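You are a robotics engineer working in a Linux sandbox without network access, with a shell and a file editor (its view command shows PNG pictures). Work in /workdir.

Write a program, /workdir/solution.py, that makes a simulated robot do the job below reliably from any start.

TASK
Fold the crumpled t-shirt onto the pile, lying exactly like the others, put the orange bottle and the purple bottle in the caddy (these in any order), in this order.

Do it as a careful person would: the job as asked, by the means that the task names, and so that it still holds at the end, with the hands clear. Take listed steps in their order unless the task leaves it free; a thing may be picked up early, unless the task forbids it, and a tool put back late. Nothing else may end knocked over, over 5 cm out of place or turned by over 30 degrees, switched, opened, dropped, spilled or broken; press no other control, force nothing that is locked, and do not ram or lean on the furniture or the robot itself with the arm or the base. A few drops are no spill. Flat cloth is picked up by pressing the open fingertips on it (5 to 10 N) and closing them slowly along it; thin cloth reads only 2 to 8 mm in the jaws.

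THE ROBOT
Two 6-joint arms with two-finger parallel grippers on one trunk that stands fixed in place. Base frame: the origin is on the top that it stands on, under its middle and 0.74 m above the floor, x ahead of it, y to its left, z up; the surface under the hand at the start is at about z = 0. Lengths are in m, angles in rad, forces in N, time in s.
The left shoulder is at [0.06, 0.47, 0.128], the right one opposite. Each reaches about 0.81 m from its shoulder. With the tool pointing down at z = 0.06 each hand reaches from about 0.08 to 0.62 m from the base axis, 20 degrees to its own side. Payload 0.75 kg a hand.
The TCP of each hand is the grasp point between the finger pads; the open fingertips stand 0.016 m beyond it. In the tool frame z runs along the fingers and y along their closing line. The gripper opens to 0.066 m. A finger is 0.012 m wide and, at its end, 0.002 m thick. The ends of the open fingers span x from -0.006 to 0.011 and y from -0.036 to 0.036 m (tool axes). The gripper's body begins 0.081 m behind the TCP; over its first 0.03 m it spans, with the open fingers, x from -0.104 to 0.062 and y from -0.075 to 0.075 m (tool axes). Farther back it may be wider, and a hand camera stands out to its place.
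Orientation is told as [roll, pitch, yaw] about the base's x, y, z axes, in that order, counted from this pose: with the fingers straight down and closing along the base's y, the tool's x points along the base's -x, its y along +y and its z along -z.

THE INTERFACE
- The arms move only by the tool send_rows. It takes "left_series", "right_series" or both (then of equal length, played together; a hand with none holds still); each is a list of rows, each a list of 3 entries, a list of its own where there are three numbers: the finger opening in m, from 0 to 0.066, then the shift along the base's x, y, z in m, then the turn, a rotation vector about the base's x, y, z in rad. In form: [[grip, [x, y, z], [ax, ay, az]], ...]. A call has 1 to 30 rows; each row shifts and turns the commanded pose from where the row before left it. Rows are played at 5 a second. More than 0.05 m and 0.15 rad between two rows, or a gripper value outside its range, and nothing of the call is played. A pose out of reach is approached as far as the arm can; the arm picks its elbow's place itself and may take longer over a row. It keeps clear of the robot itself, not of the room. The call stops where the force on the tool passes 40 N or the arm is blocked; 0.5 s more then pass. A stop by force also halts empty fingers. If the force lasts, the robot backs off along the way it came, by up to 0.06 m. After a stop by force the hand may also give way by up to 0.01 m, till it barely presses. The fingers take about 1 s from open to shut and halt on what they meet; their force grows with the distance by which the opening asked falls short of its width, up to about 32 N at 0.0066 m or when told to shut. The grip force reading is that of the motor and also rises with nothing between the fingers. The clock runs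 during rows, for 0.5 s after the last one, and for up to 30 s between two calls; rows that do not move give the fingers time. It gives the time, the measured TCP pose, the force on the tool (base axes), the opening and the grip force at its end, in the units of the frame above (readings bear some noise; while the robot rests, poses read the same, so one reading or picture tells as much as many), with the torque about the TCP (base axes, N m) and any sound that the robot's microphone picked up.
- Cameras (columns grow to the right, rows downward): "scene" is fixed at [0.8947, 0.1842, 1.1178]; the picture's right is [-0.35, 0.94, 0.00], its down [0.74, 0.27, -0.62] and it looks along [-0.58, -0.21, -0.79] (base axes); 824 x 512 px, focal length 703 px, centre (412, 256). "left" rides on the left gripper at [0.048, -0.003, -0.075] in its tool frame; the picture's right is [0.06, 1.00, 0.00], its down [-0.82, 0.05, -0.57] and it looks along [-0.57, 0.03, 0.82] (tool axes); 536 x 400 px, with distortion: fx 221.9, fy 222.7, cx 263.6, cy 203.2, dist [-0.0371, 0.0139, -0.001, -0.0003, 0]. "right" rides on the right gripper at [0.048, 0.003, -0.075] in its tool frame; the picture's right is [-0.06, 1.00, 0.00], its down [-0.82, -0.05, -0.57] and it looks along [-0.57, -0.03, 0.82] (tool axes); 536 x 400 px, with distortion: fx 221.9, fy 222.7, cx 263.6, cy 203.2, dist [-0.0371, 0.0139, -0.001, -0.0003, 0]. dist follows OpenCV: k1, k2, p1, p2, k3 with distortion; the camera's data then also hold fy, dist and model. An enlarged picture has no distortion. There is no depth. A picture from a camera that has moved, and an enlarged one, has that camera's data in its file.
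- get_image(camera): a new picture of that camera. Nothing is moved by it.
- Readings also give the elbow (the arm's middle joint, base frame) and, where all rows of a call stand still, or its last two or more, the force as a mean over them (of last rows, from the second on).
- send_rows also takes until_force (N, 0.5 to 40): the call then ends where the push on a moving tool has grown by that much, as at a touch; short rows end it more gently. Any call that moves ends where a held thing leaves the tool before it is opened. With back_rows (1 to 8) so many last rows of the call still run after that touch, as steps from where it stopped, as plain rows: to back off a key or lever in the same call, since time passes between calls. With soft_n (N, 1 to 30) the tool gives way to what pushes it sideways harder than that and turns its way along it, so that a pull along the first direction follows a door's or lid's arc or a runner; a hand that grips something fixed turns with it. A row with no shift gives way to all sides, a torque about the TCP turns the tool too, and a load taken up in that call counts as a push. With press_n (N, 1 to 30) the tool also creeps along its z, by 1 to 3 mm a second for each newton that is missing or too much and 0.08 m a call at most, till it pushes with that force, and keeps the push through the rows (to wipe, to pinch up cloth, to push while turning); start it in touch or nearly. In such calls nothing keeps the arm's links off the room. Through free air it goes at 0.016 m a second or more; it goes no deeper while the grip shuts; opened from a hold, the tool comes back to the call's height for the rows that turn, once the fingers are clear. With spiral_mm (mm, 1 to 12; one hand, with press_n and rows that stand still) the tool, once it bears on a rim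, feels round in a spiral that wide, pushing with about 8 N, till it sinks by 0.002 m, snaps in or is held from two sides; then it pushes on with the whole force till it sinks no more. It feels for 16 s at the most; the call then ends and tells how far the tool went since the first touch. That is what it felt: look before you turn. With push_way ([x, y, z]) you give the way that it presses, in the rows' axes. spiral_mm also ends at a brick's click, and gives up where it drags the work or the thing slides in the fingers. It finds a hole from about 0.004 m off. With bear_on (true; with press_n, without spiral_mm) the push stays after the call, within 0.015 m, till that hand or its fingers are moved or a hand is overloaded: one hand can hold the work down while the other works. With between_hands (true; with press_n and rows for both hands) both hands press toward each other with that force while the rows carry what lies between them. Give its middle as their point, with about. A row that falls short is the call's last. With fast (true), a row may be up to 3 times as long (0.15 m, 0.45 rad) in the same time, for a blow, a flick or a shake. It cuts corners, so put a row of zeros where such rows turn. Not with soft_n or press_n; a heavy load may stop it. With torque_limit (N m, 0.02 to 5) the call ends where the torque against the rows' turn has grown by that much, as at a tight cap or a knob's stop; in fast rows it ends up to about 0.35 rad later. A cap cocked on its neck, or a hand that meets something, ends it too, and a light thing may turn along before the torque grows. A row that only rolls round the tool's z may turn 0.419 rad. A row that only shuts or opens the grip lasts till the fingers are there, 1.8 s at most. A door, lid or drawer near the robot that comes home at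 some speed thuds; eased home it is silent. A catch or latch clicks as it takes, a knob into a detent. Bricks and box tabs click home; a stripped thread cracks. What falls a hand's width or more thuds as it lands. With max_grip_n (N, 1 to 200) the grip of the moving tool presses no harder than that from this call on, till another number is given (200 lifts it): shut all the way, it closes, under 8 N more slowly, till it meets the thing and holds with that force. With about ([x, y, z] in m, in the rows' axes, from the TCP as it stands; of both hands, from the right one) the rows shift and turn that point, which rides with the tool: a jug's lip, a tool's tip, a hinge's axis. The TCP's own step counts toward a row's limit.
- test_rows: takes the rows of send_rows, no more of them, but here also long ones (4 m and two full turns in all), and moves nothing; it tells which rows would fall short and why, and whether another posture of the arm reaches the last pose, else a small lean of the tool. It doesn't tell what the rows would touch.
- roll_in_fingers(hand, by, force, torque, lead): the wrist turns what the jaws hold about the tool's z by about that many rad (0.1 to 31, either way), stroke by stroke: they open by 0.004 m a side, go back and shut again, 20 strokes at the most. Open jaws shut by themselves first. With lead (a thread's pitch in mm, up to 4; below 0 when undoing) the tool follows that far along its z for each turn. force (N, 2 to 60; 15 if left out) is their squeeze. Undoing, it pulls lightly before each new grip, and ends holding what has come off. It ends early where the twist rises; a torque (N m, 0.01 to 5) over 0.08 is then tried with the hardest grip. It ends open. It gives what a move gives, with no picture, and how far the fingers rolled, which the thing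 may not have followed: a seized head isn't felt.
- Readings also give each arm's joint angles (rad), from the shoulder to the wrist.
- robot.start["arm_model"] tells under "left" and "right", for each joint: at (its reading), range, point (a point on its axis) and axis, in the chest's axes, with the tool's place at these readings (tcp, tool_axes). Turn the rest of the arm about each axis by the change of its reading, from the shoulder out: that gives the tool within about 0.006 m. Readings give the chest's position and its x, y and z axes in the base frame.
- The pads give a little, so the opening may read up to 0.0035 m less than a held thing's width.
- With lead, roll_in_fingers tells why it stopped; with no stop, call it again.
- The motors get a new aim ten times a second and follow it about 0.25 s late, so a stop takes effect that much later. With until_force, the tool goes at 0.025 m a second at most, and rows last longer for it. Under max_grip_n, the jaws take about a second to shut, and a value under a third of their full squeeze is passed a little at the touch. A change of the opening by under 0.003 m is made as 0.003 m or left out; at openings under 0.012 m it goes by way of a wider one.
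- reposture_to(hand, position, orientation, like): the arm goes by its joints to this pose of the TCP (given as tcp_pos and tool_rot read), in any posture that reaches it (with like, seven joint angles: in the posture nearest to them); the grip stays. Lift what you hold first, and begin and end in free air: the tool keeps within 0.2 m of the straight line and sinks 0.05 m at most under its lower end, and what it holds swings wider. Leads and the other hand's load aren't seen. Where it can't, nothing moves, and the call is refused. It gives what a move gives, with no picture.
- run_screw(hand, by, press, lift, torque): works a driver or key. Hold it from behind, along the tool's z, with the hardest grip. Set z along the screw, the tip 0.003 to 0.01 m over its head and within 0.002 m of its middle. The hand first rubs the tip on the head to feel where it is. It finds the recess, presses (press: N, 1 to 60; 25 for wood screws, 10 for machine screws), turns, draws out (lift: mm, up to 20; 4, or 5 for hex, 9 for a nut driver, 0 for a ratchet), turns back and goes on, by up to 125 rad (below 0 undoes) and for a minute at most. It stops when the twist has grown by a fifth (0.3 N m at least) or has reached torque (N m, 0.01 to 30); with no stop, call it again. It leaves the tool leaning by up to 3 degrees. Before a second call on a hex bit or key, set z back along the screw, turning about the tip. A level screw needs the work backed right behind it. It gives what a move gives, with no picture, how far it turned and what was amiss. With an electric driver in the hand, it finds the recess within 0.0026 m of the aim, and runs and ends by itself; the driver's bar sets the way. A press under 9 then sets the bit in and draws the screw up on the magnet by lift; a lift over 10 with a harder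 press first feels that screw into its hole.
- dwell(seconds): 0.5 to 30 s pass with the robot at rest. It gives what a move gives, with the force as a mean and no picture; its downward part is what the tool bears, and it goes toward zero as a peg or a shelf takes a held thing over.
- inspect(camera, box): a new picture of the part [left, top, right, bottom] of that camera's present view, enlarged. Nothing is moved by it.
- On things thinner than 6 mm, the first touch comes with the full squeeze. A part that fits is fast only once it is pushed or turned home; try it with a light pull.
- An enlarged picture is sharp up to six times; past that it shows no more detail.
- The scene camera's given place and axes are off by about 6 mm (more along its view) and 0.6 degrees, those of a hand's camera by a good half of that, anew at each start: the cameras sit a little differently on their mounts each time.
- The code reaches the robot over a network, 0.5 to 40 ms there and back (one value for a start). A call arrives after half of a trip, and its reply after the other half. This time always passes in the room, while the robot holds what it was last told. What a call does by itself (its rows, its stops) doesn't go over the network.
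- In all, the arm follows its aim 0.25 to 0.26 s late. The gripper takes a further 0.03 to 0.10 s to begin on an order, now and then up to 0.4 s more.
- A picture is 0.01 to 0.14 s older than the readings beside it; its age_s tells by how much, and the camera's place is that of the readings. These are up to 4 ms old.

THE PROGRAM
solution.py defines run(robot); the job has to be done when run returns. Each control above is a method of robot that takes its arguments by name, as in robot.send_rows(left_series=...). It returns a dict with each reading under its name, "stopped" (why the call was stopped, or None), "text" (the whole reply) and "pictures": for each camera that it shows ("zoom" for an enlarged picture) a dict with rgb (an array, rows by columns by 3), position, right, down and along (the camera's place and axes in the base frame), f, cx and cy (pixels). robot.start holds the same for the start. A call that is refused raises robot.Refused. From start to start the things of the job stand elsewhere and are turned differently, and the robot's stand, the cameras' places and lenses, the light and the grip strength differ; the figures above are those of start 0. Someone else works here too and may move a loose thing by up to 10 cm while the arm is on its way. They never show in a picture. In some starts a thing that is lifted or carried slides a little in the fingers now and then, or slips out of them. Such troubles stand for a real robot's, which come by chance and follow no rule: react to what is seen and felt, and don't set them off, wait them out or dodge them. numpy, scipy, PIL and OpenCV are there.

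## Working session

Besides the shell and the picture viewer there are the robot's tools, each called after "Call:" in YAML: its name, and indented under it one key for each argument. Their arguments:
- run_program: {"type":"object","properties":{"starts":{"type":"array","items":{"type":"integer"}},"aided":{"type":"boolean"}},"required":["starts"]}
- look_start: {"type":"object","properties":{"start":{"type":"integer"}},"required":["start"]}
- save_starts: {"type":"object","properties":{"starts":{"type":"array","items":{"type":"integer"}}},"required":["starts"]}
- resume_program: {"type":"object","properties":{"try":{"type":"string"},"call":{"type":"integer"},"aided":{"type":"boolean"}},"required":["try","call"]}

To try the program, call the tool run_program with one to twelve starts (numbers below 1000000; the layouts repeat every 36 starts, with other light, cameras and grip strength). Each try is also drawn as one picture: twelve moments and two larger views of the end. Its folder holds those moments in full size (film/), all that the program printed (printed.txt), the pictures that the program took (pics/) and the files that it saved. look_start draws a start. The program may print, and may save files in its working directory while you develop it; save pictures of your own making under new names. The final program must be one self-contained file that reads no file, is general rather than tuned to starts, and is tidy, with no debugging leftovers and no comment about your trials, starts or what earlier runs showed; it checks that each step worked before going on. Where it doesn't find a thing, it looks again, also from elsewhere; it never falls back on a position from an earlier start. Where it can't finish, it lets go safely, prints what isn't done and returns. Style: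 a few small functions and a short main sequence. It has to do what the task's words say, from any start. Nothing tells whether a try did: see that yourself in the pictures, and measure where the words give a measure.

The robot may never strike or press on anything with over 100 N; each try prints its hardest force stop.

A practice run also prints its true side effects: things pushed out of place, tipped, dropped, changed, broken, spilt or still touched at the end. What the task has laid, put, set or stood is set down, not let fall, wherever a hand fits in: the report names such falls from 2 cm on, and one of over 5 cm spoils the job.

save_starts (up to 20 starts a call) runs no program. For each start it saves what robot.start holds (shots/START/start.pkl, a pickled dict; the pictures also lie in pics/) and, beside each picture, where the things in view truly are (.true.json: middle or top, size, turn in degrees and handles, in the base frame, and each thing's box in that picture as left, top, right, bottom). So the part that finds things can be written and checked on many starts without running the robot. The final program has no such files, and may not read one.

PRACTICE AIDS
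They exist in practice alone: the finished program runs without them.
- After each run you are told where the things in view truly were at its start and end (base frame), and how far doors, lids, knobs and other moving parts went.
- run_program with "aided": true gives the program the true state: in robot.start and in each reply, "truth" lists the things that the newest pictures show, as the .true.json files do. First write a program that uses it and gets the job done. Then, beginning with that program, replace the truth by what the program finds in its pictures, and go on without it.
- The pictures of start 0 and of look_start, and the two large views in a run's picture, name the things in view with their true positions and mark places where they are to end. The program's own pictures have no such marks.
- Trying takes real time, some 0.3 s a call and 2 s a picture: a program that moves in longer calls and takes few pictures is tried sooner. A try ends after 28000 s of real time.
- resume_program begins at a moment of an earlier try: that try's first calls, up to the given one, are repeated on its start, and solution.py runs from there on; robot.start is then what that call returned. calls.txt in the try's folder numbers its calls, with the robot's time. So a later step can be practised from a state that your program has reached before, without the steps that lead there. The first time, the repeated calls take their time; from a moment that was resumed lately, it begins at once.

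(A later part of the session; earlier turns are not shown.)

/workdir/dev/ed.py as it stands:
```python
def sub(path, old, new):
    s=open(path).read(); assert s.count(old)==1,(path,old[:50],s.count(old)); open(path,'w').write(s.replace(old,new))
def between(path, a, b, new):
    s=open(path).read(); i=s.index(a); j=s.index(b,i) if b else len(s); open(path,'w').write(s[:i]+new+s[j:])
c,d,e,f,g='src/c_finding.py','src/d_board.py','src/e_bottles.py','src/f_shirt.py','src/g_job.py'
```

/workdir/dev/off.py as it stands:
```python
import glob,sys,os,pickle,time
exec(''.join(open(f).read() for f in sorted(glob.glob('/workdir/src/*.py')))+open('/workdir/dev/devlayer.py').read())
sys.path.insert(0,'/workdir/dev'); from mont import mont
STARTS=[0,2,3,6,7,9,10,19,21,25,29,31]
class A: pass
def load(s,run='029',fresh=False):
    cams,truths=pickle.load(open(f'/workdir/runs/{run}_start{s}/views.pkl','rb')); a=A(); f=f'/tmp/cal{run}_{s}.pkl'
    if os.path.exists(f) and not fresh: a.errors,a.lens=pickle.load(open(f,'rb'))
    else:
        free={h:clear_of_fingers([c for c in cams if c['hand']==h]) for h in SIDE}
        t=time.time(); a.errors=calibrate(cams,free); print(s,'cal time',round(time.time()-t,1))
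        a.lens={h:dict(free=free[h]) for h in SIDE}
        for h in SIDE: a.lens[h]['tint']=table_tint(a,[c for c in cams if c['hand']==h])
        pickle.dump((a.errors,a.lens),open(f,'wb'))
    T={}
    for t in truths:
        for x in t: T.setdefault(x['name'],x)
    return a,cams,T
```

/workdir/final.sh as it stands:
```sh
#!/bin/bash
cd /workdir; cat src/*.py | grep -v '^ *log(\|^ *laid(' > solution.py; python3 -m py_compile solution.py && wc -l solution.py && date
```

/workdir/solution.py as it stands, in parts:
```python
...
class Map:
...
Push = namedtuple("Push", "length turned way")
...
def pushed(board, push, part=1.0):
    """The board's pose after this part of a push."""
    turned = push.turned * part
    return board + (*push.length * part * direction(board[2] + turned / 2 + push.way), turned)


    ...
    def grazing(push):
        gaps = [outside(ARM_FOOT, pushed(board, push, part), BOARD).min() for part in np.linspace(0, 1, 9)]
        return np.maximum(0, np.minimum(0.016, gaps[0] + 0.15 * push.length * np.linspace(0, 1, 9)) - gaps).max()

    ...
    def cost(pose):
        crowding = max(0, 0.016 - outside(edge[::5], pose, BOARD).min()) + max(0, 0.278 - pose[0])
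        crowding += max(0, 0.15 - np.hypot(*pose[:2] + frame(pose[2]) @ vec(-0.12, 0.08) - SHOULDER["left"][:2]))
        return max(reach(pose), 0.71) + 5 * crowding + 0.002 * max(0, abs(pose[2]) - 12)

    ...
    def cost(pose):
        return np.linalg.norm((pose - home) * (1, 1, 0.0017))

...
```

Call:
resume_program:
  try: "067_start284"
  call: 126
  aided: true

```text
start 284: the program ran to its end; ended at 306 s after 52 calls; force stops 0; side effects: none; picture: runs/068_start284/film.png
truly, at the start (base frame, m): painting t-shirt middle [0.367, 0.118, 0.032], its own corners (two of the hem, then the upper outer ends) [[0.446, 0.131, 0.001], [0.374, 0.116, 0.001], [0.308, 0.212, 0.001], [0.43, 0.047, 0.001]], the middle of its top edge [0.281, 0.133, 0.005], 20% lying open; orange bottle middle [0.412, -0.128, 0.044], turned 173.0 degrees; paint caddy top [0.243, -0.204, 0.004], turned 90.0 degrees; purple bottle middle [0.365, -0.312, 0.044], turned 77.0 degrees; caddy middle [0.243, -0.204, 0.02], turned 90.0 degrees
truly, at the end (base frame, m): painting t-shirt middle [0.354, 0.567, 0.063], its own corners (two of the hem, then the upper outer ends) [[0.272, 0.534, 0.051], [0.314, 0.639, 0.051], [0.321, 0.56, 0.064], [0.341, 0.557, 0.069]], the middle of its top edge [0.236, 0.605, 0.051], 30% lying open; orange bottle middle [0.464, -0.315, 0.044], turned 173.0 degrees; paint caddy top [0.243, -0.204, 0.004], turned 90.0 degrees; purple bottle middle [0.365, -0.312, 0.044], turned 77.0 degrees; caddy middle [0.243, -0.204, 0.02], turned 90.0 degrees; folded t-shirt middle [0.343, 0.572, 0.039], turned 75.0 degrees; folded t-shirt middle [0.337, 0.576, 0.018], turned 72.0 degrees; shirt board middle [0.339, 0.572, 0.004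], turned 73.0 degrees
```

```bash
cd /workdir && cut -c1-200 runs/068_start284/log.txt; cat runs/068_start284/printed.txt
```

```text
[127] find_board.look:426 t=187.2 w=3 | l [212 500 315] F[1 1 1] g0.066 
[129] find_board.look:426 t=188.8 w=6 | l [204 653 307] F[-1 -2 -2] g0.066 
[131] fetch_pile.push_board:622 t=193.2 w=13 | l [195 637  21] F[2 2 2] g0.066 
[132] fetch_pile.push_board:623 t=194.4 w=14 | l [193 634   3] F[0 1 3] g0.066 
[133] fetch_pile.push_board:624 t=197.5 w=19 | l [249 603   0] F[-7  1  7] g0.0657 
[134] fetch_pile.push_board:626 t=199.1 w=21 | l [226 615 165] F[ 0  0 -3] g0.066 
push [  0.331   0.562 -27.812] [0.05 0.  ] [  0.375   0.538 -27.812] 0
[135] find_board.look:426 t=200.6 w=22 | l [235 531 313] F[-2  0 -4] g0.066 
[137] find_board.look:426 t=202.1 w=25 | l [304 660 307] F[-2 -2 -3] g0.066 
[139] fetch_pile.push_board:622 t=208.6 w=35 | l [407 668  20] F[0 1 2] g0.066 
[140] fetch_pile.push_board:623 t=209.7 w=37 | l [409 665   4] F[1 1 2] g0.066 
[141] fetch_pile.push_board:624 t=216.3 w=49 | l [289 421   0] F[4 6 6] g0.066 
[142] fetch_pile.push_board:624 t=218.2 w=53 | l [270 351   0] F[-2 10  9] g0.066 
[143] fetch_pile.push_board:626 t=219.7 w=55 | l [266 373 166] F[-1  0 -3] g0.066 
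push [  0.37    0.539 -27.696] [-0.317 26.   ] [ 0.289  0.232 -1.696] -90
[144] find_board.look:426 t=223.1 w=58 | l [173 164 311] F[-2  4 -4] g0.066 
[146] find_board.look:426 t=224.6 w=61 | l [171 306 314] F[ 1 -2  2] g0.066 
[148] lift_by_fold.pinch:869 t=228.9 w=69 | l [287  76  20] F[ 2 -1  2] g0.044 | r [287 -75  25] F[0 1 2] g0.044 
[149] lift_by_fold.pinch:870 t=229.8 w=81 | l [290  73  10] F[-1  1  6] g0.044 | r [290 -74   9] F[-3 -2  5] g0.0437 
[150] lift_by_fold.pinch:871 t=231.9 w=110 | l [294  71   8] F[0 0 8] g0.0062 | r [293 -71   8] F[-2 -4 10] g0.0047 
[151] stack.lift_by_fold:1066 t=235.3 w=151 | l [417  71 307] F[-6  4 -5] g0.0062 | r [421 -70 308] F[-5 -5 -4] g0.0043 
> lay 0.07200000000000008 [0.3   0.235 2.462] [-0.112 -0.093  0.112  0.093] [0.072 0.005]
[152] stack.lay_on_pile:1079 t=238.5 w=180 | l [194 303 310] F[ 1 -2  2] g0.0062 | r [193 157 299] F[-2 -8 -4] g0.0043 
[153] stack.lay_on_pile:1081 t=242.7 w=226 | l [369 311  75] F[0 0 2] g0.0062 | r [380 167  80] F[-1 -2  1] g0.0043 
[154] lay_on_pile.unroll:889 t=248.5 w=283 | l [374 311  73] F[-3  0  1] g0.0161 | r [383 165  73] F[-4 -5  0] g0.0164 
[155] lay_on_pile.unroll:890 t=250.4 w=304 | l [425 313  89] F[-4  1 -1] g0.0601 | r [431 168  89] F[0 2 2] g0.0601 
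[156] lay_on_pile.unroll:891 t=251.5 w=316 | l [437 312 181] F[ 0  0 -4] g0.0601 | r [443 171 160] F[ 2  4 -1] g0.0601 
[157] stack.rest:192 t=254.5 w=320 | r [ 286 -297  285] F[2 2 2] g0.066 
[158] stack.pat_flat:1094 t=257.9 w=326 | l [246 290 176] F[ 2 -2 -1] g0.0601 
[159] stack.pat_flat:1095 t=264.5 w=369 | l [327 283 105] F[ 0  0 -3] g0.0484 
[160] stack.pat_flat:1095 t=271.0 w=415 | l [383 195 105] F[ 5 -4  0] g0.0484 
[161] stack.pat_flat:1095 t=277.6 w=460 | l [271 203  88] F[ 1 -1  2] g0.0484 
[162] stack.pat_flat:1095 t=280.3 w=479 | l [244 178 104] F[ 0  0 -2] g0.0484 
[163] look.rise:187 t=281.2 w=481 | l [245 178 148] F[ 1  0 -2] g0.0484 
[164] find_board.look:426 t=282.8 w=483 | l [187 154 318] F[-1  4 -5] g0.0657 
[166] find_board.look:426 t=284.3 w=486 | l [180 305 314] F[ 1 -3  2] g0.0657 
> true corners [[-104, -94], [-96, 93], [108, -92], [108, 79]] neck [-111, 6] hem [[-59, -54, 51], [-44, 58, 51]] top 0.083 open 0.29
> laid [0.005 0.002 0.102] [-0.124 -0.096  0.106  0.097] [ 0.052 -0.001]
[169] run.rest:192 t=285.4 w=489 | r [ 280 -300  251] F[2 2 2] g0.066 
back [0.305 0.237 2.565] [  0.331   0.562 -27.812]
[170] return_pile.push_board:622 t=290.1 w=494 | l [289 107  15] F[ 0 -1  3] g0.0657 
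[171] return_pile.push_board:623 t=291.0 w=495 | l [293 106   4] F[ 1 -1  2] g0.0657 
[172] return_pile.push_board:624 t=297.6 w=522 | l [288 386   0] F[ 3 -5  3] g0.0654 
[173] return_pile.push_board:624 t=299.5 w=541 | l [299 466   0] F[ 2 -3  2] g0.0657 
[174] return_pile.push_board:626 t=301.0 w=545 | l [284 421 163] F[ 1  0 -3] g0.0657 
push [0.305 0.237 2.565] [  0.327 -20.   ] [  0.347   0.562 -17.435] 90
[175] find_board.look:426 t=304.4 w=548 | l [212 527 314] F[ 0 -1 -3] g0.0657 
[177] find_board.look:426 t=305.9 w=551 | l [252 669 311] F[-2 -2 -2] g0.0657 
back [  0.345   0.572 -16.846] [  0.331   0.562 -27.812]
back [  0.345   0.572 -16.846] [  0.331   0.562 -27.812]
back [  0.345   0.572 -16.846] [  0.331   0.562 -27.812]
```

View /workdir/runs/068_start284/film.png

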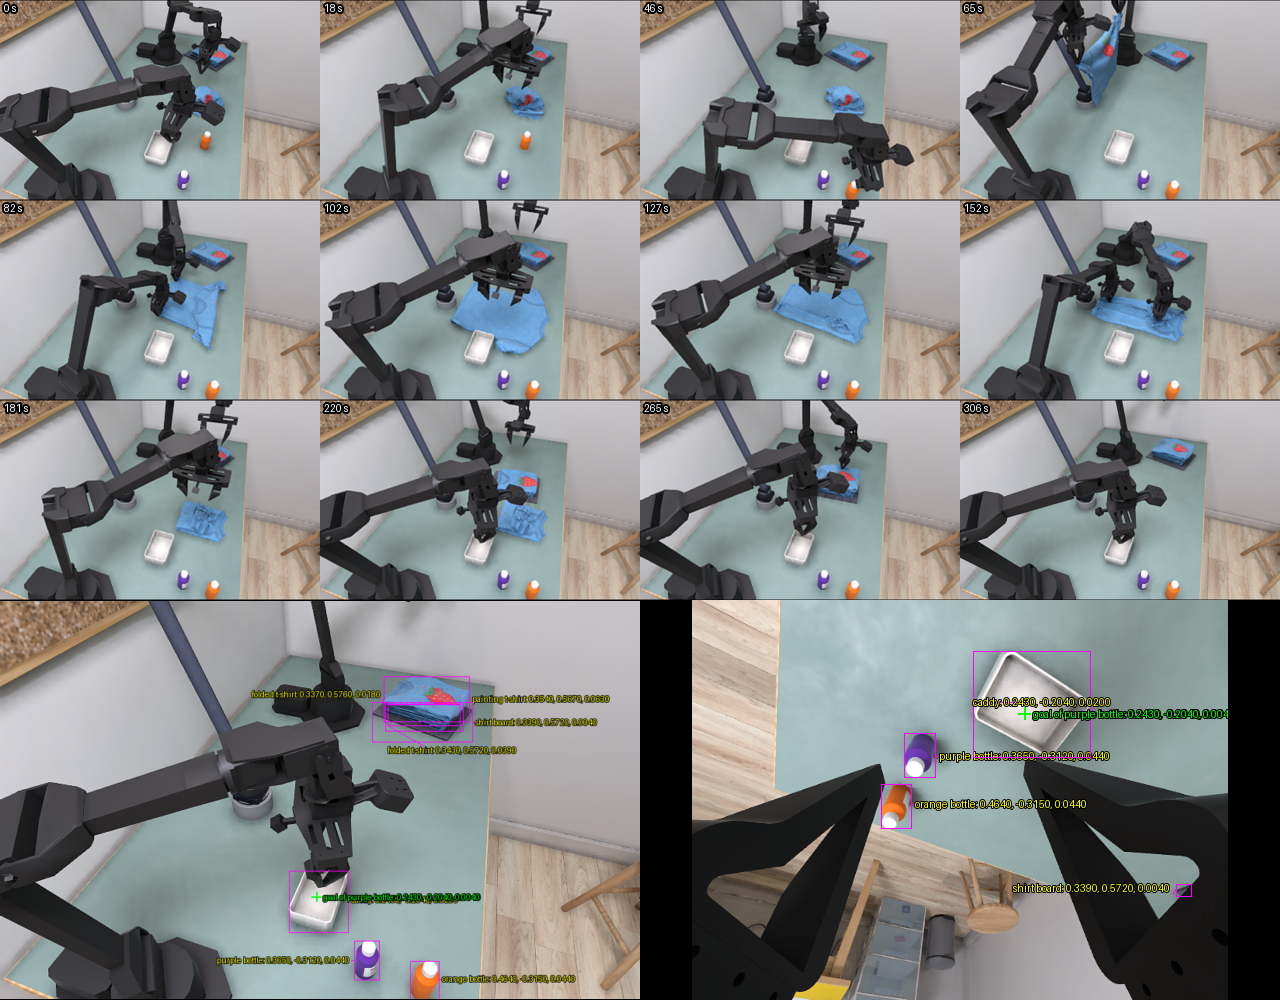

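```bash
cd /workdir && ./final.sh && awk 'length>120{print FNR": "$0}' solution.py; grep -n "log(\|laid(" solution.py; sed -n '/sliding the pile/,/the bottles/p' solution.py | head -110
```

```text
1173 solution.py
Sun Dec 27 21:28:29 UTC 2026
607:     return min((cost(pushed(board, push)) + 400 * grazing(push) ** 2 + 3e-4 * abs(push.turned), push) for push in pushes)
303:    logs = np.log(rgb.astype(np.float32) + 8)
# ---------------------------------------------------------------- sliding the pile

GYRATION = 0.13
# A push on the board: how far it goes, by how much it turns the board, and its way against the board's bearing.
Push = namedtuple("Push", "length turned way")
FORWARD = Push(0.05, 0, 0)
ARM_FOOT = SHOULDER["left"][:2] + [direction(angle) * 0.105 / direction((angle + 22.5) % 45 - 22.5)[0]
                                   for angle in np.arange(-90, 90, 4.5)]


def pushed(board, push, part=1.0):
    """The board's pose after this part of a push."""
    turned = push.turned * part
    return board + (*push.length * part * direction(board[2] + turned / 2 + push.way), turned)


def best_push(board, cost):
    """The least cost, grazing the left arm's foot included, that a sideways push ends at, and that push."""
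    def grazing(push):
        gaps = [outside(ARM_FOOT, pushed(board, push, part), BOARD).min() for part in np.linspace(0, 1, 9)]
        return np.maximum(0, np.minimum(0.016, gaps[0] + 0.15 * push.length * np.linspace(0, 1, 9)) - gaps).max()

    pushes = [Push(length, turned, way) for length in np.arange(0.0025, 0.345, 0.005)
              for turned in range(-40, 41, 2) for way in (-90, 90) if abs(turned) < 190 * length]
    return min((cost(pushed(board, push)) + 400 * grazing(push) ** 2 + 3e-4 * abs(push.turned), push) for push in pushes)


def push_board(arms, scene, push, lean):
    """Slides the board with both open fingertips against one of its sides; gives pictures of it afterwards.

    The hand leans back from the pile by `lean`: a high pile needs more, but steep fingers slide better."""
    board, offset = scene.board, -GYRATION ** 2 * np.radians(push.turned) / push.length

    def stop(part, gap, z):
        *centre, angle = pushed(board, push, part)
        place = centre + frame(angle + push.way) @ vec(-BOARD @ abs(direction(push.way)) / 2 - gap, offset)
        return {"left": (at(place, z), tool(angle - abs(push.way), lean, angle + push.way), OPEN)}

    with arms.trying():
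        arms.move(stop(0, 0.045, 0.16), stop(0, 0.025, 0.06), stop(0, 0.025, 0.015))
        arms.move(stop(0, 0.025, 0.004), step=0.008)
        arms.move(*4 * [{"left": ()}], *[stop(part, 0, arms.tip("left")[2]) for part in np.linspace(0, 1, 7)],
                  step=0.012, press_n=3, push_way=[0, 0, -1])
        arms.move(stop(1, 0.025, 0.025), stop(1, 0.05, 0.17))
    done = min(np.linspace(0, 1, 7), key=lambda part: np.linalg.norm(stop(part, 0.05, 0)["left"][0] - arms.tip("left")))
    scene.board, cameras = find_board(arms, pushed(board, push, done))
    return cameras


def fetch_pile(arms, scene, edge):
    """Slides the board up to the folded shirt with this outline, where the right hand too reaches over the pile.

    Where the left arm's foot bars the way, the board goes forward first."""
    def reach(pose):
        return np.hypot(*pose[:2] + frame(pose[2]) @ vec(0.11, -0.075) - SHOULDER["right"][:2])

    def cost(pose):
        crowding = max(0, 0.016 - outside(edge[::5], pose, BOARD).min()) + max(0, 0.278 - pose[0])
        crowding += max(0, 0.15 - np.hypot(*pose[:2] + frame(pose[2]) @ vec(-0.12, 0.08) - SHOULDER["left"][:2]))
        return max(reach(pose), 0.71) + 5 * crowding + 0.002 * max(0, abs(pose[2]) - 12)

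    for _ in range(4):
        (now, push), (later, _) = (best_push(board, cost) for board in (scene.board, pushed(scene.board, FORWARD)))
        behind = scene.board[:2] - (BOARD[0] / 2 + 0.025) * direction(scene.board[2])
        barred = later + 0.06 < now and np.hypot(*behind - SHOULDER["left"][:2]) > 0.18
        cameras = push_board(arms, scene, FORWARD if barred else push, 6)
        if reach(scene.board) < 0.82:
            return cameras
    raise Failed("the pile does not slide within reach of both hands")


def return_pile(arms, scene, home):
    """Slides the board back to where it was."""
    def cost(pose):
        return np.linalg.norm((pose - home) * (1, 1, 0.0017))

    def back():
        return np.hypot(*scene.board[:2] - home[:2]) < 0.036 and abs(scene.board[2] - home[2]) < 23

    for _ in range(3):
        if not back():
            push_board(arms, scene, best_push(scene.board, cost)[1], 22)
    if not back():
        raise Failed("the pile is not back in its place")


# ---------------------------------------------------------------- the bottles
    do(arms, "sliding the pile back", return_pile, scene, home)


def do(arms, what, step, *arguments):
    """Runs one part of the job; where it can't be finished, lets go and says so."""
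    try:
        return step(arms, *arguments)
    except (Failed, ValueError, IndexError, arms.robot.Refused) as trouble:
        print(f"Not done: {what}: {trouble}")
        arms.let_go()


def run(robot):
    arms = Arms(robot)
    scene = do(arms, "finding the things, and so the whole job", Scene)
    if scene:
        do(arms, "folding the shirt onto the pile", shirt_onto_pile, scene)
        do(arms, "taking the left hand away", Arms.rest, "left")
        for colour in sorted(COLOURS, key=lambda colour: np.hypot(*scene.bottles[colour][:2] - scene.caddy[:2])):
            do(arms, f"putting the {colour} bottle in the caddy", stow_bottle, scene, colour)
        do(arms, "taking the right hand away", Arms.rest, "right")
```

```bash
cd /workdir && python3 - <<'E'
exec(open('dev/ed.py').read())
sub(d,'''    pushes = [Push(length, turned, way) for length in np.arange(0.0025, 0.345, 0.005)
              for turned in range(-40, 41, 2) for way in (-90, 90) if abs(turned) < 190 * length]
    return min((cost(pushed(board, push)) + 400 * grazing(push) ** 2 + 3e-4 * abs(push.turned), push) for push in pushes)
''','''    pushes = [Push(length, turned, way) for length in np.arange(0.0025, 0.345, 0.005)
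              for turned in range(-40, 41, 2) for way in (-90, 90) if abs(turned) < 190 * length]
    return min((cost(pushed(board, push)) + 400 * grazing(push) ** 2 + 0.0003 * abs(push.turned), push)
               for push in pushes)
''')
E
./final.sh && awk 'length>120{print FNR": "$0}' solution.py; cp solution.py /tmp/final_v2.py; rm -rf /tmp/src_final_v2; cp -r src /tmp/src_final_v2
```

```text
1174 solution.py
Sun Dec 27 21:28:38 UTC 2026
```

Call:
run_program:
  starts: [320,302,321,305,323,298,293,312,316,318,322,308]

```text
start 320: the program ran to its end; ended at 376 s after 232 calls; force stops 0; side effects: none; picture: runs/069_start320/film.png
truly, at the start (base frame, m): painting t-shirt middle [0.367, 0.118, 0.032], its own corners (two of the hem, then the upper outer ends) [[0.446, 0.131, 0.001], [0.374, 0.116, 0.001], [0.308, 0.212, 0.001], [0.43, 0.047, 0.001]], the middle of its top edge [0.281, 0.133, 0.005], 20% lying open; orange bottle middle [0.412, -0.128, 0.044], turned 173.0 degrees; paint caddy top [0.243, -0.204, 0.004], turned 90.0 degrees; purple bottle middle [0.365, -0.312, 0.044], turned 77.0 degrees; caddy middle [0.243, -0.204, 0.02], turned 90.0 degrees
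truly, at the end (base frame, m): painting t-shirt middle [0.356, 0.566, 0.061], its own corners (two of the hem, then the upper outer ends) [[0.261, 0.498, 0.051], [0.29, 0.637, 0.052], [0.322, 0.559, 0.055], [0.317, 0.604, 0.066]], the middle of its top edge [0.236, 0.605, 0.051], 32% lying open; orange bottle middle [0.242, -0.229, 0.048], turned -117.0 degrees; paint caddy top [0.243, -0.204, 0.004], turned 90.0 degrees; purple bottle middle [0.241, -0.171, 0.048], turned 157.0 degrees; caddy middle [0.243, -0.204, 0.02], turned 90.0 degrees; folded t-shirt middle [0.336, 0.573, 0.039], turned 79.0 degrees; folded t-shirt middle [0.328, 0.58, 0.018], turned 77.0 degrees; shirt board middle [0.331, 0.572, 0.004], turned 78.0 degrees

start 302: the program ran to its end; ended at 376 s after 239 calls; force stops 0; side effects: none; picture: runs/069_start302/film.png
truly, at the start (base frame, m): painting t-shirt middle [0.217, 0.073, 0.032], its own corners (two of the hem, then the upper outer ends) [[0.288, 0.11, 0.001], [0.225, 0.073, 0.001], [0.131, 0.144, 0.001], [0.299, 0.026, 0.001]], the middle of its top edge [0.131, 0.059, 0.005], 21% lying open; orange bottle middle [0.362, -0.279, 0.044], turned 124.0 degrees; paint caddy top [0.208, -0.322, 0.004], turned 75.0 degrees; purple bottle middle [0.314, -0.393, 0.044], turned 63.0 degrees; folded t-shirt middle [0.335, 0.423, 0.039], turned 72.0 degrees; folded t-shirt middle [0.328, 0.423, 0.018], turned 70.0 degrees; shirt board middle [0.33, 0.421, 0.004], turned 71.0 degrees; caddy middle [0.208, -0.322, 0.02], turned 75.0 degrees
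truly, at the end (base frame, m): painting t-shirt middle [0.36, 0.418, 0.063], its own corners (two of the hem, then the upper outer ends) [[0.295, 0.399, 0.055], [0.277, 0.487, 0.053], [0.31, 0.414, 0.054], [0.326, 0.444, 0.062]], the middle of its top edge [0.253, 0.453, 0.051], 28% lying open; orange bottle middle [0.217, -0.295, 0.048], turned -165.0 degrees; paint caddy top [0.208, -0.322, 0.004], turned 75.0 degrees; purple bottle middle [0.202, -0.353, 0.048], turned 148.0 degrees; folded t-shirt middle [0.34, 0.426, 0.039], turned 73.0 degrees; folded t-shirt middle [0.333, 0.428, 0.018], turned 71.0 degrees; caddy middle [0.208, -0.322, 0.02], turned 75.0 degrees; shirt board middle [0.335, 0.425, 0.004], turned 71.0 degrees
Looking again: a move was cut short (stopped in row 7 (right hand): the held thing left the tool; the commanded pose is now the measured one)

start 321: the program ran to its end; ended at 362 s after 224 calls; force stops 0; side effects: none; picture: runs/069_start321/film.png
truly, at the start (base frame, m): painting t-shirt middle [0.276, 0.149, 0.032], its own corners (two of the hem, then the upper outer ends) [[0.35, 0.119, 0.001], [0.28, 0.143, 0.001], [0.273, 0.26, 0.001], [0.293, 0.056, 0.001]], the middle of its top edge [0.209, 0.205, 0.005], 21% lying open; orange bottle middle [0.411, -0.157, 0.044], turned 93.0 degrees; paint caddy top [0.259, -0.178, 0.004], turned 111.0 degrees; purple bottle middle [0.379, -0.256, 0.044], turned 118.0 degrees; caddy middle [0.259, -0.178, 0.02], turned 111.0 degrees
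truly, at the end (base frame, m): painting t-shirt middle [0.356, 0.519, 0.062], its own corners (two of the hem, then the upper outer ends) [[0.322, 0.455, 0.06], [0.27, 0.573, 0.051], [0.317, 0.501, 0.068], [0.347, 0.452, 0.067]], the middle of its top edge [0.228, 0.519, 0.052], 31% lying open; orange bottle middle [0.268, -0.205, 0.048], turned -176.0 degrees; paint caddy top [0.259, -0.178, 0.004], turned 111.0 degrees; purple bottle middle [0.249, -0.153, 0.048], turned -101.0 degrees; folded t-shirt middle [0.325, 0.523, 0.018], turned 92.0 degrees; caddy middle [0.259, -0.178, 0.02], turned 111.0 degrees; shirt board middle [0.331, 0.522, 0.004], turned 93.0 degrees

start 305: the program ran to its end; ended at 422 s after 267 calls; force stops 0; side effects: none; picture: runs/069_start305/film.png
truly, at the start (base frame, m): painting t-shirt middle [0.232, 0.045, 0.032], its own corners (two of the hem, then the upper outer ends) [[0.308, 0.021, 0.001], [0.237, 0.04, 0.001], [0.221, 0.156, 0.001], [0.257, -0.046, 0.001]], the middle of its top edge [0.161, 0.096, 0.005], 21% lying open; orange bottle middle [0.369, -0.221, 0.044], turned 26.0 degrees; paint caddy top [0.236, -0.239, 0.004], turned 76.0 degrees; purple bottle middle [0.33, -0.324, 0.044], turned -83.0 degrees; folded t-shirt middle [0.335, 0.479, 0.039], turned 108.0 degrees; folded t-shirt middle [0.328, 0.472, 0.018], turned 106.0 degrees; shirt board middle [0.333, 0.475, 0.004], turned 107.0 degrees; caddy middle [0.236, -0.239, 0.02], turned 76.0 degrees
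truly, at the end (base frame, m): painting t-shirt middle [0.349, 0.492, 0.061], its own corners (two of the hem, then the upper outer ends) [[0.365, 0.388, 0.011], [0.256, 0.553, 0.052], [0.264, 0.535, 0.056], [0.329, 0.456, 0.057]], the middle of its top edge [0.214, 0.482, 0.051], 33% lying open; orange bottle middle [0.228, -0.264, 0.048], turned 102.0 degrees; paint caddy top [0.236, -0.239, 0.004], turned 76.0 degrees; purple bottle middle [0.244, -0.208, 0.048], turned 12.0 degrees; folded t-shirt middle [0.328, 0.484, 0.039], turned 100.0 degrees; folded t-shirt middle [0.319, 0.476, 0.018], turned 98.0 degrees; caddy middle [0.236, -0.239, 0.02], turned 76.0 degrees; shirt board middle [0.324, 0.481, 0.004], turned 99.0 degrees
Looking again: the cloth can't be pinched up

start 323: the program ran to its end; ended at 364 s after 224 calls; force stops 0; side effects: none; picture: runs/069_start323/film.png
truly, at the start (base frame, m): painting t-shirt middle [0.272, 0.078, 0.032], its own corners (two of the hem, then the upper outer ends) [[0.346, 0.049, 0.001], [0.276, 0.072, 0.001], [0.267, 0.189, 0.001], [0.29, -0.015, 0.001]], the middle of its top edge [0.204, 0.133, 0.005], 21% lying open; orange bottle middle [0.442, -0.201, 0.044], turned 10.0 degrees; paint caddy top [0.246, -0.19, 0.004], turned 72.0 degrees; purple bottle middle [0.364, -0.306, 0.044], turned 168.0 degrees; caddy middle [0.246, -0.19, 0.02], turned 72.0 degrees
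truly, at the end (base frame, m): painting t-shirt middle [0.362, 0.561, 0.064], its own corners (two of the hem, then the upper outer ends) [[0.293, 0.519, 0.052], [0.291, 0.625, 0.052], [0.331, 0.547, 0.053], [0.32, 0.521, 0.058]], the middle of its top edge [0.235, 0.595, 0.051], 29% lying open; orange bottle middle [0.238, -0.213, 0.048], turned 62.0 degrees; purple bottle middle [0.256, -0.162, 0.048], turned -140.0 degrees; folded t-shirt middle [0.333, 0.567, 0.039], turned 81.0 degrees; caddy middle [0.246, -0.19, 0.02], turned 72.0 degrees; folded t-shirt middle [0.325, 0.576, 0.018], turned 79.0 degrees; shirt board middle [0.328, 0.566, 0.004], turned 80.0 degrees

start 298: the program ran to its end; ended at 375 s after 221 calls; force stops 0; side effects: none; picture: runs/069_start298/film.png
truly, at the start (base frame, m): painting t-shirt middle [0.348, 0.175, 0.032], its own corners (two of the hem, then the upper outer ends) [[0.419, 0.212, 0.001], [0.356, 0.175, 0.001], [0.262, 0.246, 0.001], [0.43, 0.128, 0.001]], the middle of its top edge [0.262, 0.162, 0.005], 21% lying open; orange bottle middle [0.442, -0.206, 0.044], turned 46.0 degrees; paint caddy top [0.269, -0.187, 0.004], turned 123.0 degrees; purple bottle middle [0.426, -0.299, 0.044], turned -87.0 degrees; caddy middle [0.269, -0.187, 0.02], turned 123.0 degrees
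truly, at the end (base frame, m): painting t-shirt middle [0.352, 0.532, 0.061], its own corners (two of the hem, then the upper outer ends) [[0.288, 0.472, 0.054], [0.279, 0.576, 0.051], [0.316, 0.507, 0.053], [0.301, 0.519, 0.056]], the middle of its top edge [0.223, 0.512, 0.051], 30% lying open; orange bottle middle [0.252, -0.162, 0.048], turned 129.0 degrees; paint caddy top [0.269, -0.187, 0.004], turned 123.0 degrees; purple bottle middle [0.283, -0.211, 0.048], turned 16.0 degrees; folded t-shirt middle [0.336, 0.525, 0.039], turned 97.0 degrees; folded t-shirt middle [0.326, 0.519, 0.018], turned 95.0 degrees; caddy middle [0.269, -0.187, 0.02], turned 123.0 degrees; shirt board middle [0.332, 0.522, 0.004], turned 96.0 degrees

start 293: the program ran to its end; ended at 356 s after 223 calls; force stops 0; side effects: none; picture: runs/069_start293/film.png
truly, at the start (base frame, m): painting t-shirt middle [0.36, 0.081, 0.032], its own corners (two of the hem, then the upper outer ends) [[0.433, 0.113, 0.001], [0.367, 0.08, 0.001], [0.279, 0.157, 0.001], [0.438, 0.028, 0.001]], the middle of its top edge [0.273, 0.074, 0.005], 20% lying open; orange bottle middle [0.435, -0.262, 0.044], turned 98.0 degrees; paint caddy top [0.27, -0.267, 0.004], turned 87.0 degrees; purple bottle middle [0.368, -0.388, 0.044], turned -3.0 degrees; caddy middle [0.27, -0.267, 0.02], turned 87.0 degrees
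truly, at the end (base frame, m): painting t-shirt middle [0.403, 0.453, 0.063], its own corners (two of the hem, then the upper outer ends) [[0.325, 0.43, 0.051], [0.356, 0.524, 0.052], [0.391, 0.46, 0.057], [0.376, 0.462, 0.061]], the middle of its top edge [0.277, 0.499, 0.051], 30% lying open; orange bottle middle [0.268, -0.295, 0.048], turned 165.0 degrees; paint caddy top [0.27, -0.267, 0.004], turned 87.0 degrees; purple bottle middle [0.272, -0.24, 0.048], turned 104.0 degrees; folded t-shirt middle [0.381, 0.463, 0.039], turned 70.0 degrees; caddy middle [0.27, -0.267, 0.02], turned 87.0 degrees; folded t-shirt middle [0.375, 0.463, 0.018], turned 68.0 degrees; shirt board middle [0.376, 0.462, 0.004], turned 68.0 degrees

start 312: the program ran to its end; ended at 363 s after 223 calls; force stops 0; side effects: none; picture: runs/069_start312/film.png
truly, at the start (base frame, m): painting t-shirt middle [0.272, 0.12, 0.032], its own corners (two of the hem, then the upper outer ends) [[0.351, 0.119, 0.001], [0.278, 0.116, 0.001], [0.228, 0.222, 0.001], [0.322, 0.039, 0.001]], the middle of its top edge [0.189, 0.148, 0.005], 21% lying open; orange bottle middle [0.41, -0.248, 0.044], turned -1.0 degrees; paint caddy top [0.262, -0.238, 0.004], turned 80.0 degrees; purple bottle middle [0.399, -0.362, 0.044], turned -82.0 degrees; folded t-shirt middle [0.379, 0.503, 0.039], turned 79.0 degrees; folded t-shirt middle [0.372, 0.508, 0.018], turned 77.0 degrees; shirt board middle [0.375, 0.501, 0.004], turned 78.0 degrees; caddy middle [0.262, -0.238, 0.02], turned 80.0 degrees
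truly, at the end (base frame, m): painting t-shirt middle [0.413, 0.498, 0.063], its own corners (two of the hem, then the upper outer ends) [[0.361, 0.484, 0.055], [0.345, 0.537, 0.054], [0.377, 0.477, 0.057], [0.402, 0.476, 0.069]], the middle of its top edge [0.29, 0.541, 0.052], 29% lying open; orange bottle middle [0.256, -0.263, 0.048], turned 54.0 degrees; paint caddy top [0.262, -0.238, 0.004], turned 80.0 degrees; purple bottle middle [0.267, -0.208, 0.048], turned -24.0 degrees; caddy middle [0.262, -0.238, 0.02], turned 80.0 degrees; folded t-shirt middle [0.382, 0.507, 0.039], turned 78.0 degrees; folded t-shirt middle [0.375, 0.512, 0.018], turned 76.0 degrees; shirt board middle [0.377, 0.506, 0.004], turned 77.0 degrees

start 316: the program ran to its end; ended at 362 s after 223 calls; force stops 0; side effects: none; picture: runs/069_start316/film.png
truly, at the start (base frame, m): painting t-shirt middle [0.244, 0.05, 0.032], its own corners (two of the hem, then the upper outer ends) [[0.322, 0.034, 0.001], [0.25, 0.045, 0.001], [0.221, 0.159, 0.001], [0.278, -0.039, 0.001]], the middle of its top edge [0.168, 0.093, 0.005], 21% lying open; orange bottle middle [0.457, -0.207, 0.044], turned 105.0 degrees; paint caddy top [0.231, -0.327, 0.004], turned 63.0 degrees; purple bottle middle [0.348, -0.405, 0.044], turned 28.0 degrees; folded t-shirt middle [0.324, 0.513, 0.039], turned 113.0 degrees; folded t-shirt middle [0.318, 0.51, 0.018], turned 112.0 degrees; shirt board middle [0.322, 0.509, 0.004], turned 112.0 degrees; caddy middle [0.231, -0.327, 0.02], turned 63.0 degrees
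truly, at the end (base frame, m): painting t-shirt middle [0.341, 0.518, 0.062], its own corners (two of the hem, then the upper outer ends) [[0.284, 0.462, 0.053], [0.252, 0.569, 0.052], [0.307, 0.488, 0.063], [0.293, 0.544, 0.074]], the middle of its top edge [0.22, 0.486, 0.051], 31% lying open; orange bottle middle [0.246, -0.303, 0.048], turned 148.0 degrees; paint caddy top [0.231, -0.327, 0.004], turned 63.0 degrees; purple bottle middle [0.218, -0.356, 0.048], turned 90.0 degrees; caddy middle [0.231, -0.327, 0.02], turned 63.0 degrees; folded t-shirt middle [0.314, 0.508, 0.018], turned 102.0 degrees; shirt board middle [0.319, 0.513, 0.004], turned 103.0 degrees

start 318: the program ran to its end; ended at 425 s after 285 calls; force stops 0; side effects: none; picture: runs/069_start318/film.png
truly, at the start (base frame, m): painting t-shirt middle [0.306, 0.181, 0.032], its own corners (two of the hem, then the upper outer ends) [[0.384, 0.164, 0.001], [0.312, 0.176, 0.001], [0.284, 0.29, 0.001], [0.339, 0.092, 0.001]], the middle of its top edge [0.23, 0.225, 0.005], 21% lying open; orange bottle middle [0.409, -0.128, 0.044], turned 58.0 degrees; paint caddy top [0.222, -0.234, 0.004], turned 56.0 degrees; purple bottle middle [0.363, -0.259, 0.044], turned 73.0 degrees; caddy middle [0.222, -0.234, 0.02], turned 56.0 degrees
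truly, at the end (base frame, m): painting t-shirt middle [0.331, 0.541, 0.062], its own corners (two of the hem, then the upper outer ends) [[0.31, 0.43, 0.048], [0.26, 0.59, 0.051], [0.28, 0.519, 0.051], [0.343, 0.499, 0.063]], the middle of its top edge [0.205, 0.526, 0.038], 32% lying open; orange bottle middle [0.208, -0.249, 0.048], turned 93.0 degrees; purple bottle middle [0.236, -0.205, 0.048], turned 129.0 degrees; folded t-shirt middle [0.328, 0.53, 0.039], turned 101.0 degrees; caddy middle [0.222, -0.234, 0.02], turned 56.0 degrees; folded t-shirt middle [0.318, 0.522, 0.018], turned 100.0 degrees; shirt board middle [0.323, 0.526, 0.004], turned 100.0 degrees
Looking again: the cloth can't be pinched up
Looking again: the cloth can't be pinched up
Not done: laying the shirt neatly on the pile: it does not lie like the others

start 322: the program ran to its end; ended at 380 s after 242 calls; force stops 0; side effects: none; picture: runs/069_start322/film.png
truly, at the start (base frame, m): painting t-shirt middle [0.287, 0.14, 0.032], its own corners (two of the hem, then the upper outer ends) [[0.366, 0.153, 0.001], [0.294, 0.138, 0.001], [0.228, 0.234, 0.001], [0.35, 0.069, 0.001]], the middle of its top edge [0.201, 0.154, 0.005], 21% lying open; orange bottle middle [0.449, -0.256, 0.044], turned -19.0 degrees; paint caddy top [0.247, -0.232, 0.004], turned 53.0 degrees; purple bottle middle [0.403, -0.332, 0.044], turned -5.0 degrees; caddy middle [0.247, -0.232, 0.02], turned 53.0 degrees
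truly, at the end (base frame, m): painting t-shirt middle [0.406, 0.479, 0.061], its own corners (two of the hem, then the upper outer ends) [[0.32, 0.448, 0.054], [0.344, 0.566, 0.051], [0.369, 0.46, 0.058], [0.377, 0.514, 0.063]], the middle of its top edge [0.285, 0.506, 0.053], 31% lying open; orange bottle middle [0.263, -0.208, 0.048], turned 13.0 degrees; purple bottle middle [0.231, -0.253, 0.048], turned 29.0 degrees; folded t-shirt middle [0.384, 0.489, 0.039], turned 74.0 degrees; caddy middle [0.247, -0.232, 0.02], turned 53.0 degrees; folded t-shirt middle [0.377, 0.493, 0.018], turned 72.0 degrees; shirt board middle [0.379, 0.488, 0.004], turned 73.0 degrees
Looking again: a move was cut short (stopped in row 6 (right hand): the held thing left the tool; the commanded pose is now the measured one)

start 308: the program ran to its end; ended at 447 s after 295 calls; force stops 0; side effects: none; picture: runs/069_start308/film.png
truly, at the start (base frame, m): painting t-shirt middle [0.321, -0.028, 0.032], its own corners (two of the hem, then the upper outer ends) [[0.401, -0.024, 0.001], [0.328, -0.032, 0.001], [0.271, 0.071, 0.001], [0.377, -0.105, 0.001]], the middle of its top edge [0.237, -0.006, 0.005], 21% lying open; orange bottle middle [0.442, -0.286, 0.044], turned -38.0 degrees; paint caddy top [0.282, -0.269, 0.004], turned 59.0 degrees; purple bottle middle [0.417, -0.356, 0.044], turned -109.0 degrees; folded t-shirt middle [0.306, 0.423, 0.039], turned 76.0 degrees; folded t-shirt middle [0.299, 0.426, 0.018], turned 75.0 degrees; shirt board middle [0.301, 0.421, 0.004], turned 75.0 degrees; caddy middle [0.282, -0.269, 0.02], turned 59.0 degrees
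truly, at the end (base frame, m): painting t-shirt middle [0.333, 0.396, 0.058], its own corners (two of the hem, then the upper outer ends) [[0.267, 0.322, 0.01], [0.284, 0.504, 0.053], [0.307, 0.411, 0.055], [0.328, 0.369, 0.055]], the middle of its top edge [0.209, 0.44, 0.051], 35% lying open; orange bottle middle [0.269, -0.292, 0.048], turned -28.0 degrees; paint caddy top [0.282, -0.269, 0.004], turned 59.0 degrees; purple bottle middle [0.298, -0.244, 0.048], turned -58.0 degrees; folded t-shirt middle [0.3, 0.409, 0.018], turned 71.0 degrees; caddy middle [0.282, -0.269, 0.02], turned 59.0 degrees; shirt board middle [0.302, 0.406, 0.004], turned 72.0 degrees
Looking again: the cloth can't be pinched up
Looking again: the cloth can't be pinched up
```

```bash
cd /workdir && python3 /tmp/post.py 069; cat /tmp/post.py; cat /tmp/rec.py; ls runs/069_start305 runs/069_start305/pics | head -150 | tr '\n' ' '
```

```text
import sys,glob,re,cv2,numpy as np
sys.path.insert(0,'/workdir/dev'); from mont import mont
ims=[];labs=[]
for d in sorted(glob.glob(f'runs/{sys.argv[1]}_start*')):
    if len(sys.argv)>2 and d.split('start')[1] not in sys.argv[2:]: continue
    L=sorted(glob.glob(d+'/pics/*left.png'))
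    n=[int(f.split('/')[-1][:3]) for f in L]
    # post-lay pair: follows the longest gap after the halving
    k=[i for i in range(1,len(n)) if n[i]-n[i-1]>=19 and n[i]>150]
    if not k: continue
    for f in L[k[-1]:k[-1]+2]:
        im=cv2.imread(f); ims.append(im[0:270,110:430]); labs.append(d.split('start')[1]+' '+f[-12:-9])
mont(ims,'view/m.png',4,400,labs)
exec(open('/workdir/dev/off.py').read())
import json
def recorded(d):
    """call number -> camera dict for every get_image call of a dev run"""
    calls=[l.split() for l in open(d+'/calls.txt')]
    pics=sorted(f for f in glob.glob(d+'/pics/*.png') if not f.split('/')[-1].startswith('000') and f.endswith(('left.png','right.png')))
    ns=[int(c[0]) for c in calls if c[3]=='get_image']
    assert len(ns)==len(pics),(len(ns),len(pics))
    return dict(zip(ns,pics))
def arms_at(d,n):
    a=Arms.__new__(Arms); a.__dict__.update(pickle.load(open(f'{d}/st/{n}.pkl','rb'))[0]); return a
def cam_at(d,n,R=None):
    f=(R or recorded(d))[n]; c=json.load(open(f[:-3]+'json')); hand=f.split('_')[-1][:-4]
    c={k:np.array(v) if isinstance(v,list) else v for k,v in c.items()}
    return dict(c,rgb=cv2.imread(f)[...,::-1].copy(),hand=hand,pose=arms_at(d,n).reading(hand))
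runs/069_start305: calls.txt film film.png pics printed.txt solution.py  runs/069_start305/pics: 000_left.json 000_left.png 000_right.json 000_right.png 000_scene.json 000_scene.png 003_left.json 003_left.png 004_right.json 004_right.png 006_left.json 006_left.png 007_right.json 007_right.png 010_left.json 010_left.png 011_right.json 011_right.png 013_left.json 013_left.png 014_right.json 014_right.png 016_left.json 016_left.png 017_right.json 017_right.png 020_left.json 020_left.png 021_right.json 021_right.png 023_left.json 023_left.png 024_right.json 024_right.png 027_left.json 027_left.png 028_right.json 028_right.png 031_right.json 031_right.png 033_right.json 033_right.png 046_right.json 046_right.png 048_right.json 048_right.png 051_left.json 051_left.png 052_right.json 052_right.png 066_left.json 066_left.png 067_right.json 067_right.png 069_left.json 069_left.png 070_right.json 070_right.png 084_left.json 084_left.png 085_right.json 085_right.png 087_left.json 087_left.png 088_right.json 088_right.png 100_left.json 100_left.png 101_right.json 101_right.png 103_left.json 103_left.png 104_right.json 104_right.png 118_left.json 118_left.png 119_right.json 119_right.png 121_left.json 121_left.png 122_right.json 122_right.png 134_left.json 134_left.png 135_right.json 135_right.png 137_left.json 137_left.png 138_right.json 138_right.png 151_left.json 151_left.png 152_right.json 152_right.png 155_left.json 155_left.png 156_right.json 156_right.png 163_left.json 163_left.png 164_right.json 164_right.png 166_left.json 166_left.png 167_right.json 167_right.png 178_left.json 178_left.png 179_right.json 179_right.png 181_left.json 181_left.png 182_right.json 182_right.png 192_left.json 192_left.png 193_right.json 193_right.png 195_left.json 195_left.png 196_right.json 196_right.png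 199_left.json 199_left.png 202_left.json 202_left.png 210_left.json 210_left.png 212_left.json 212_left.png 233_left.json 233_left.png 235_left.json 235_left.png 243_left.json 243_left.png 245_left.json 245_left.png 248_right.json 248_right.png 251_right.json 
```

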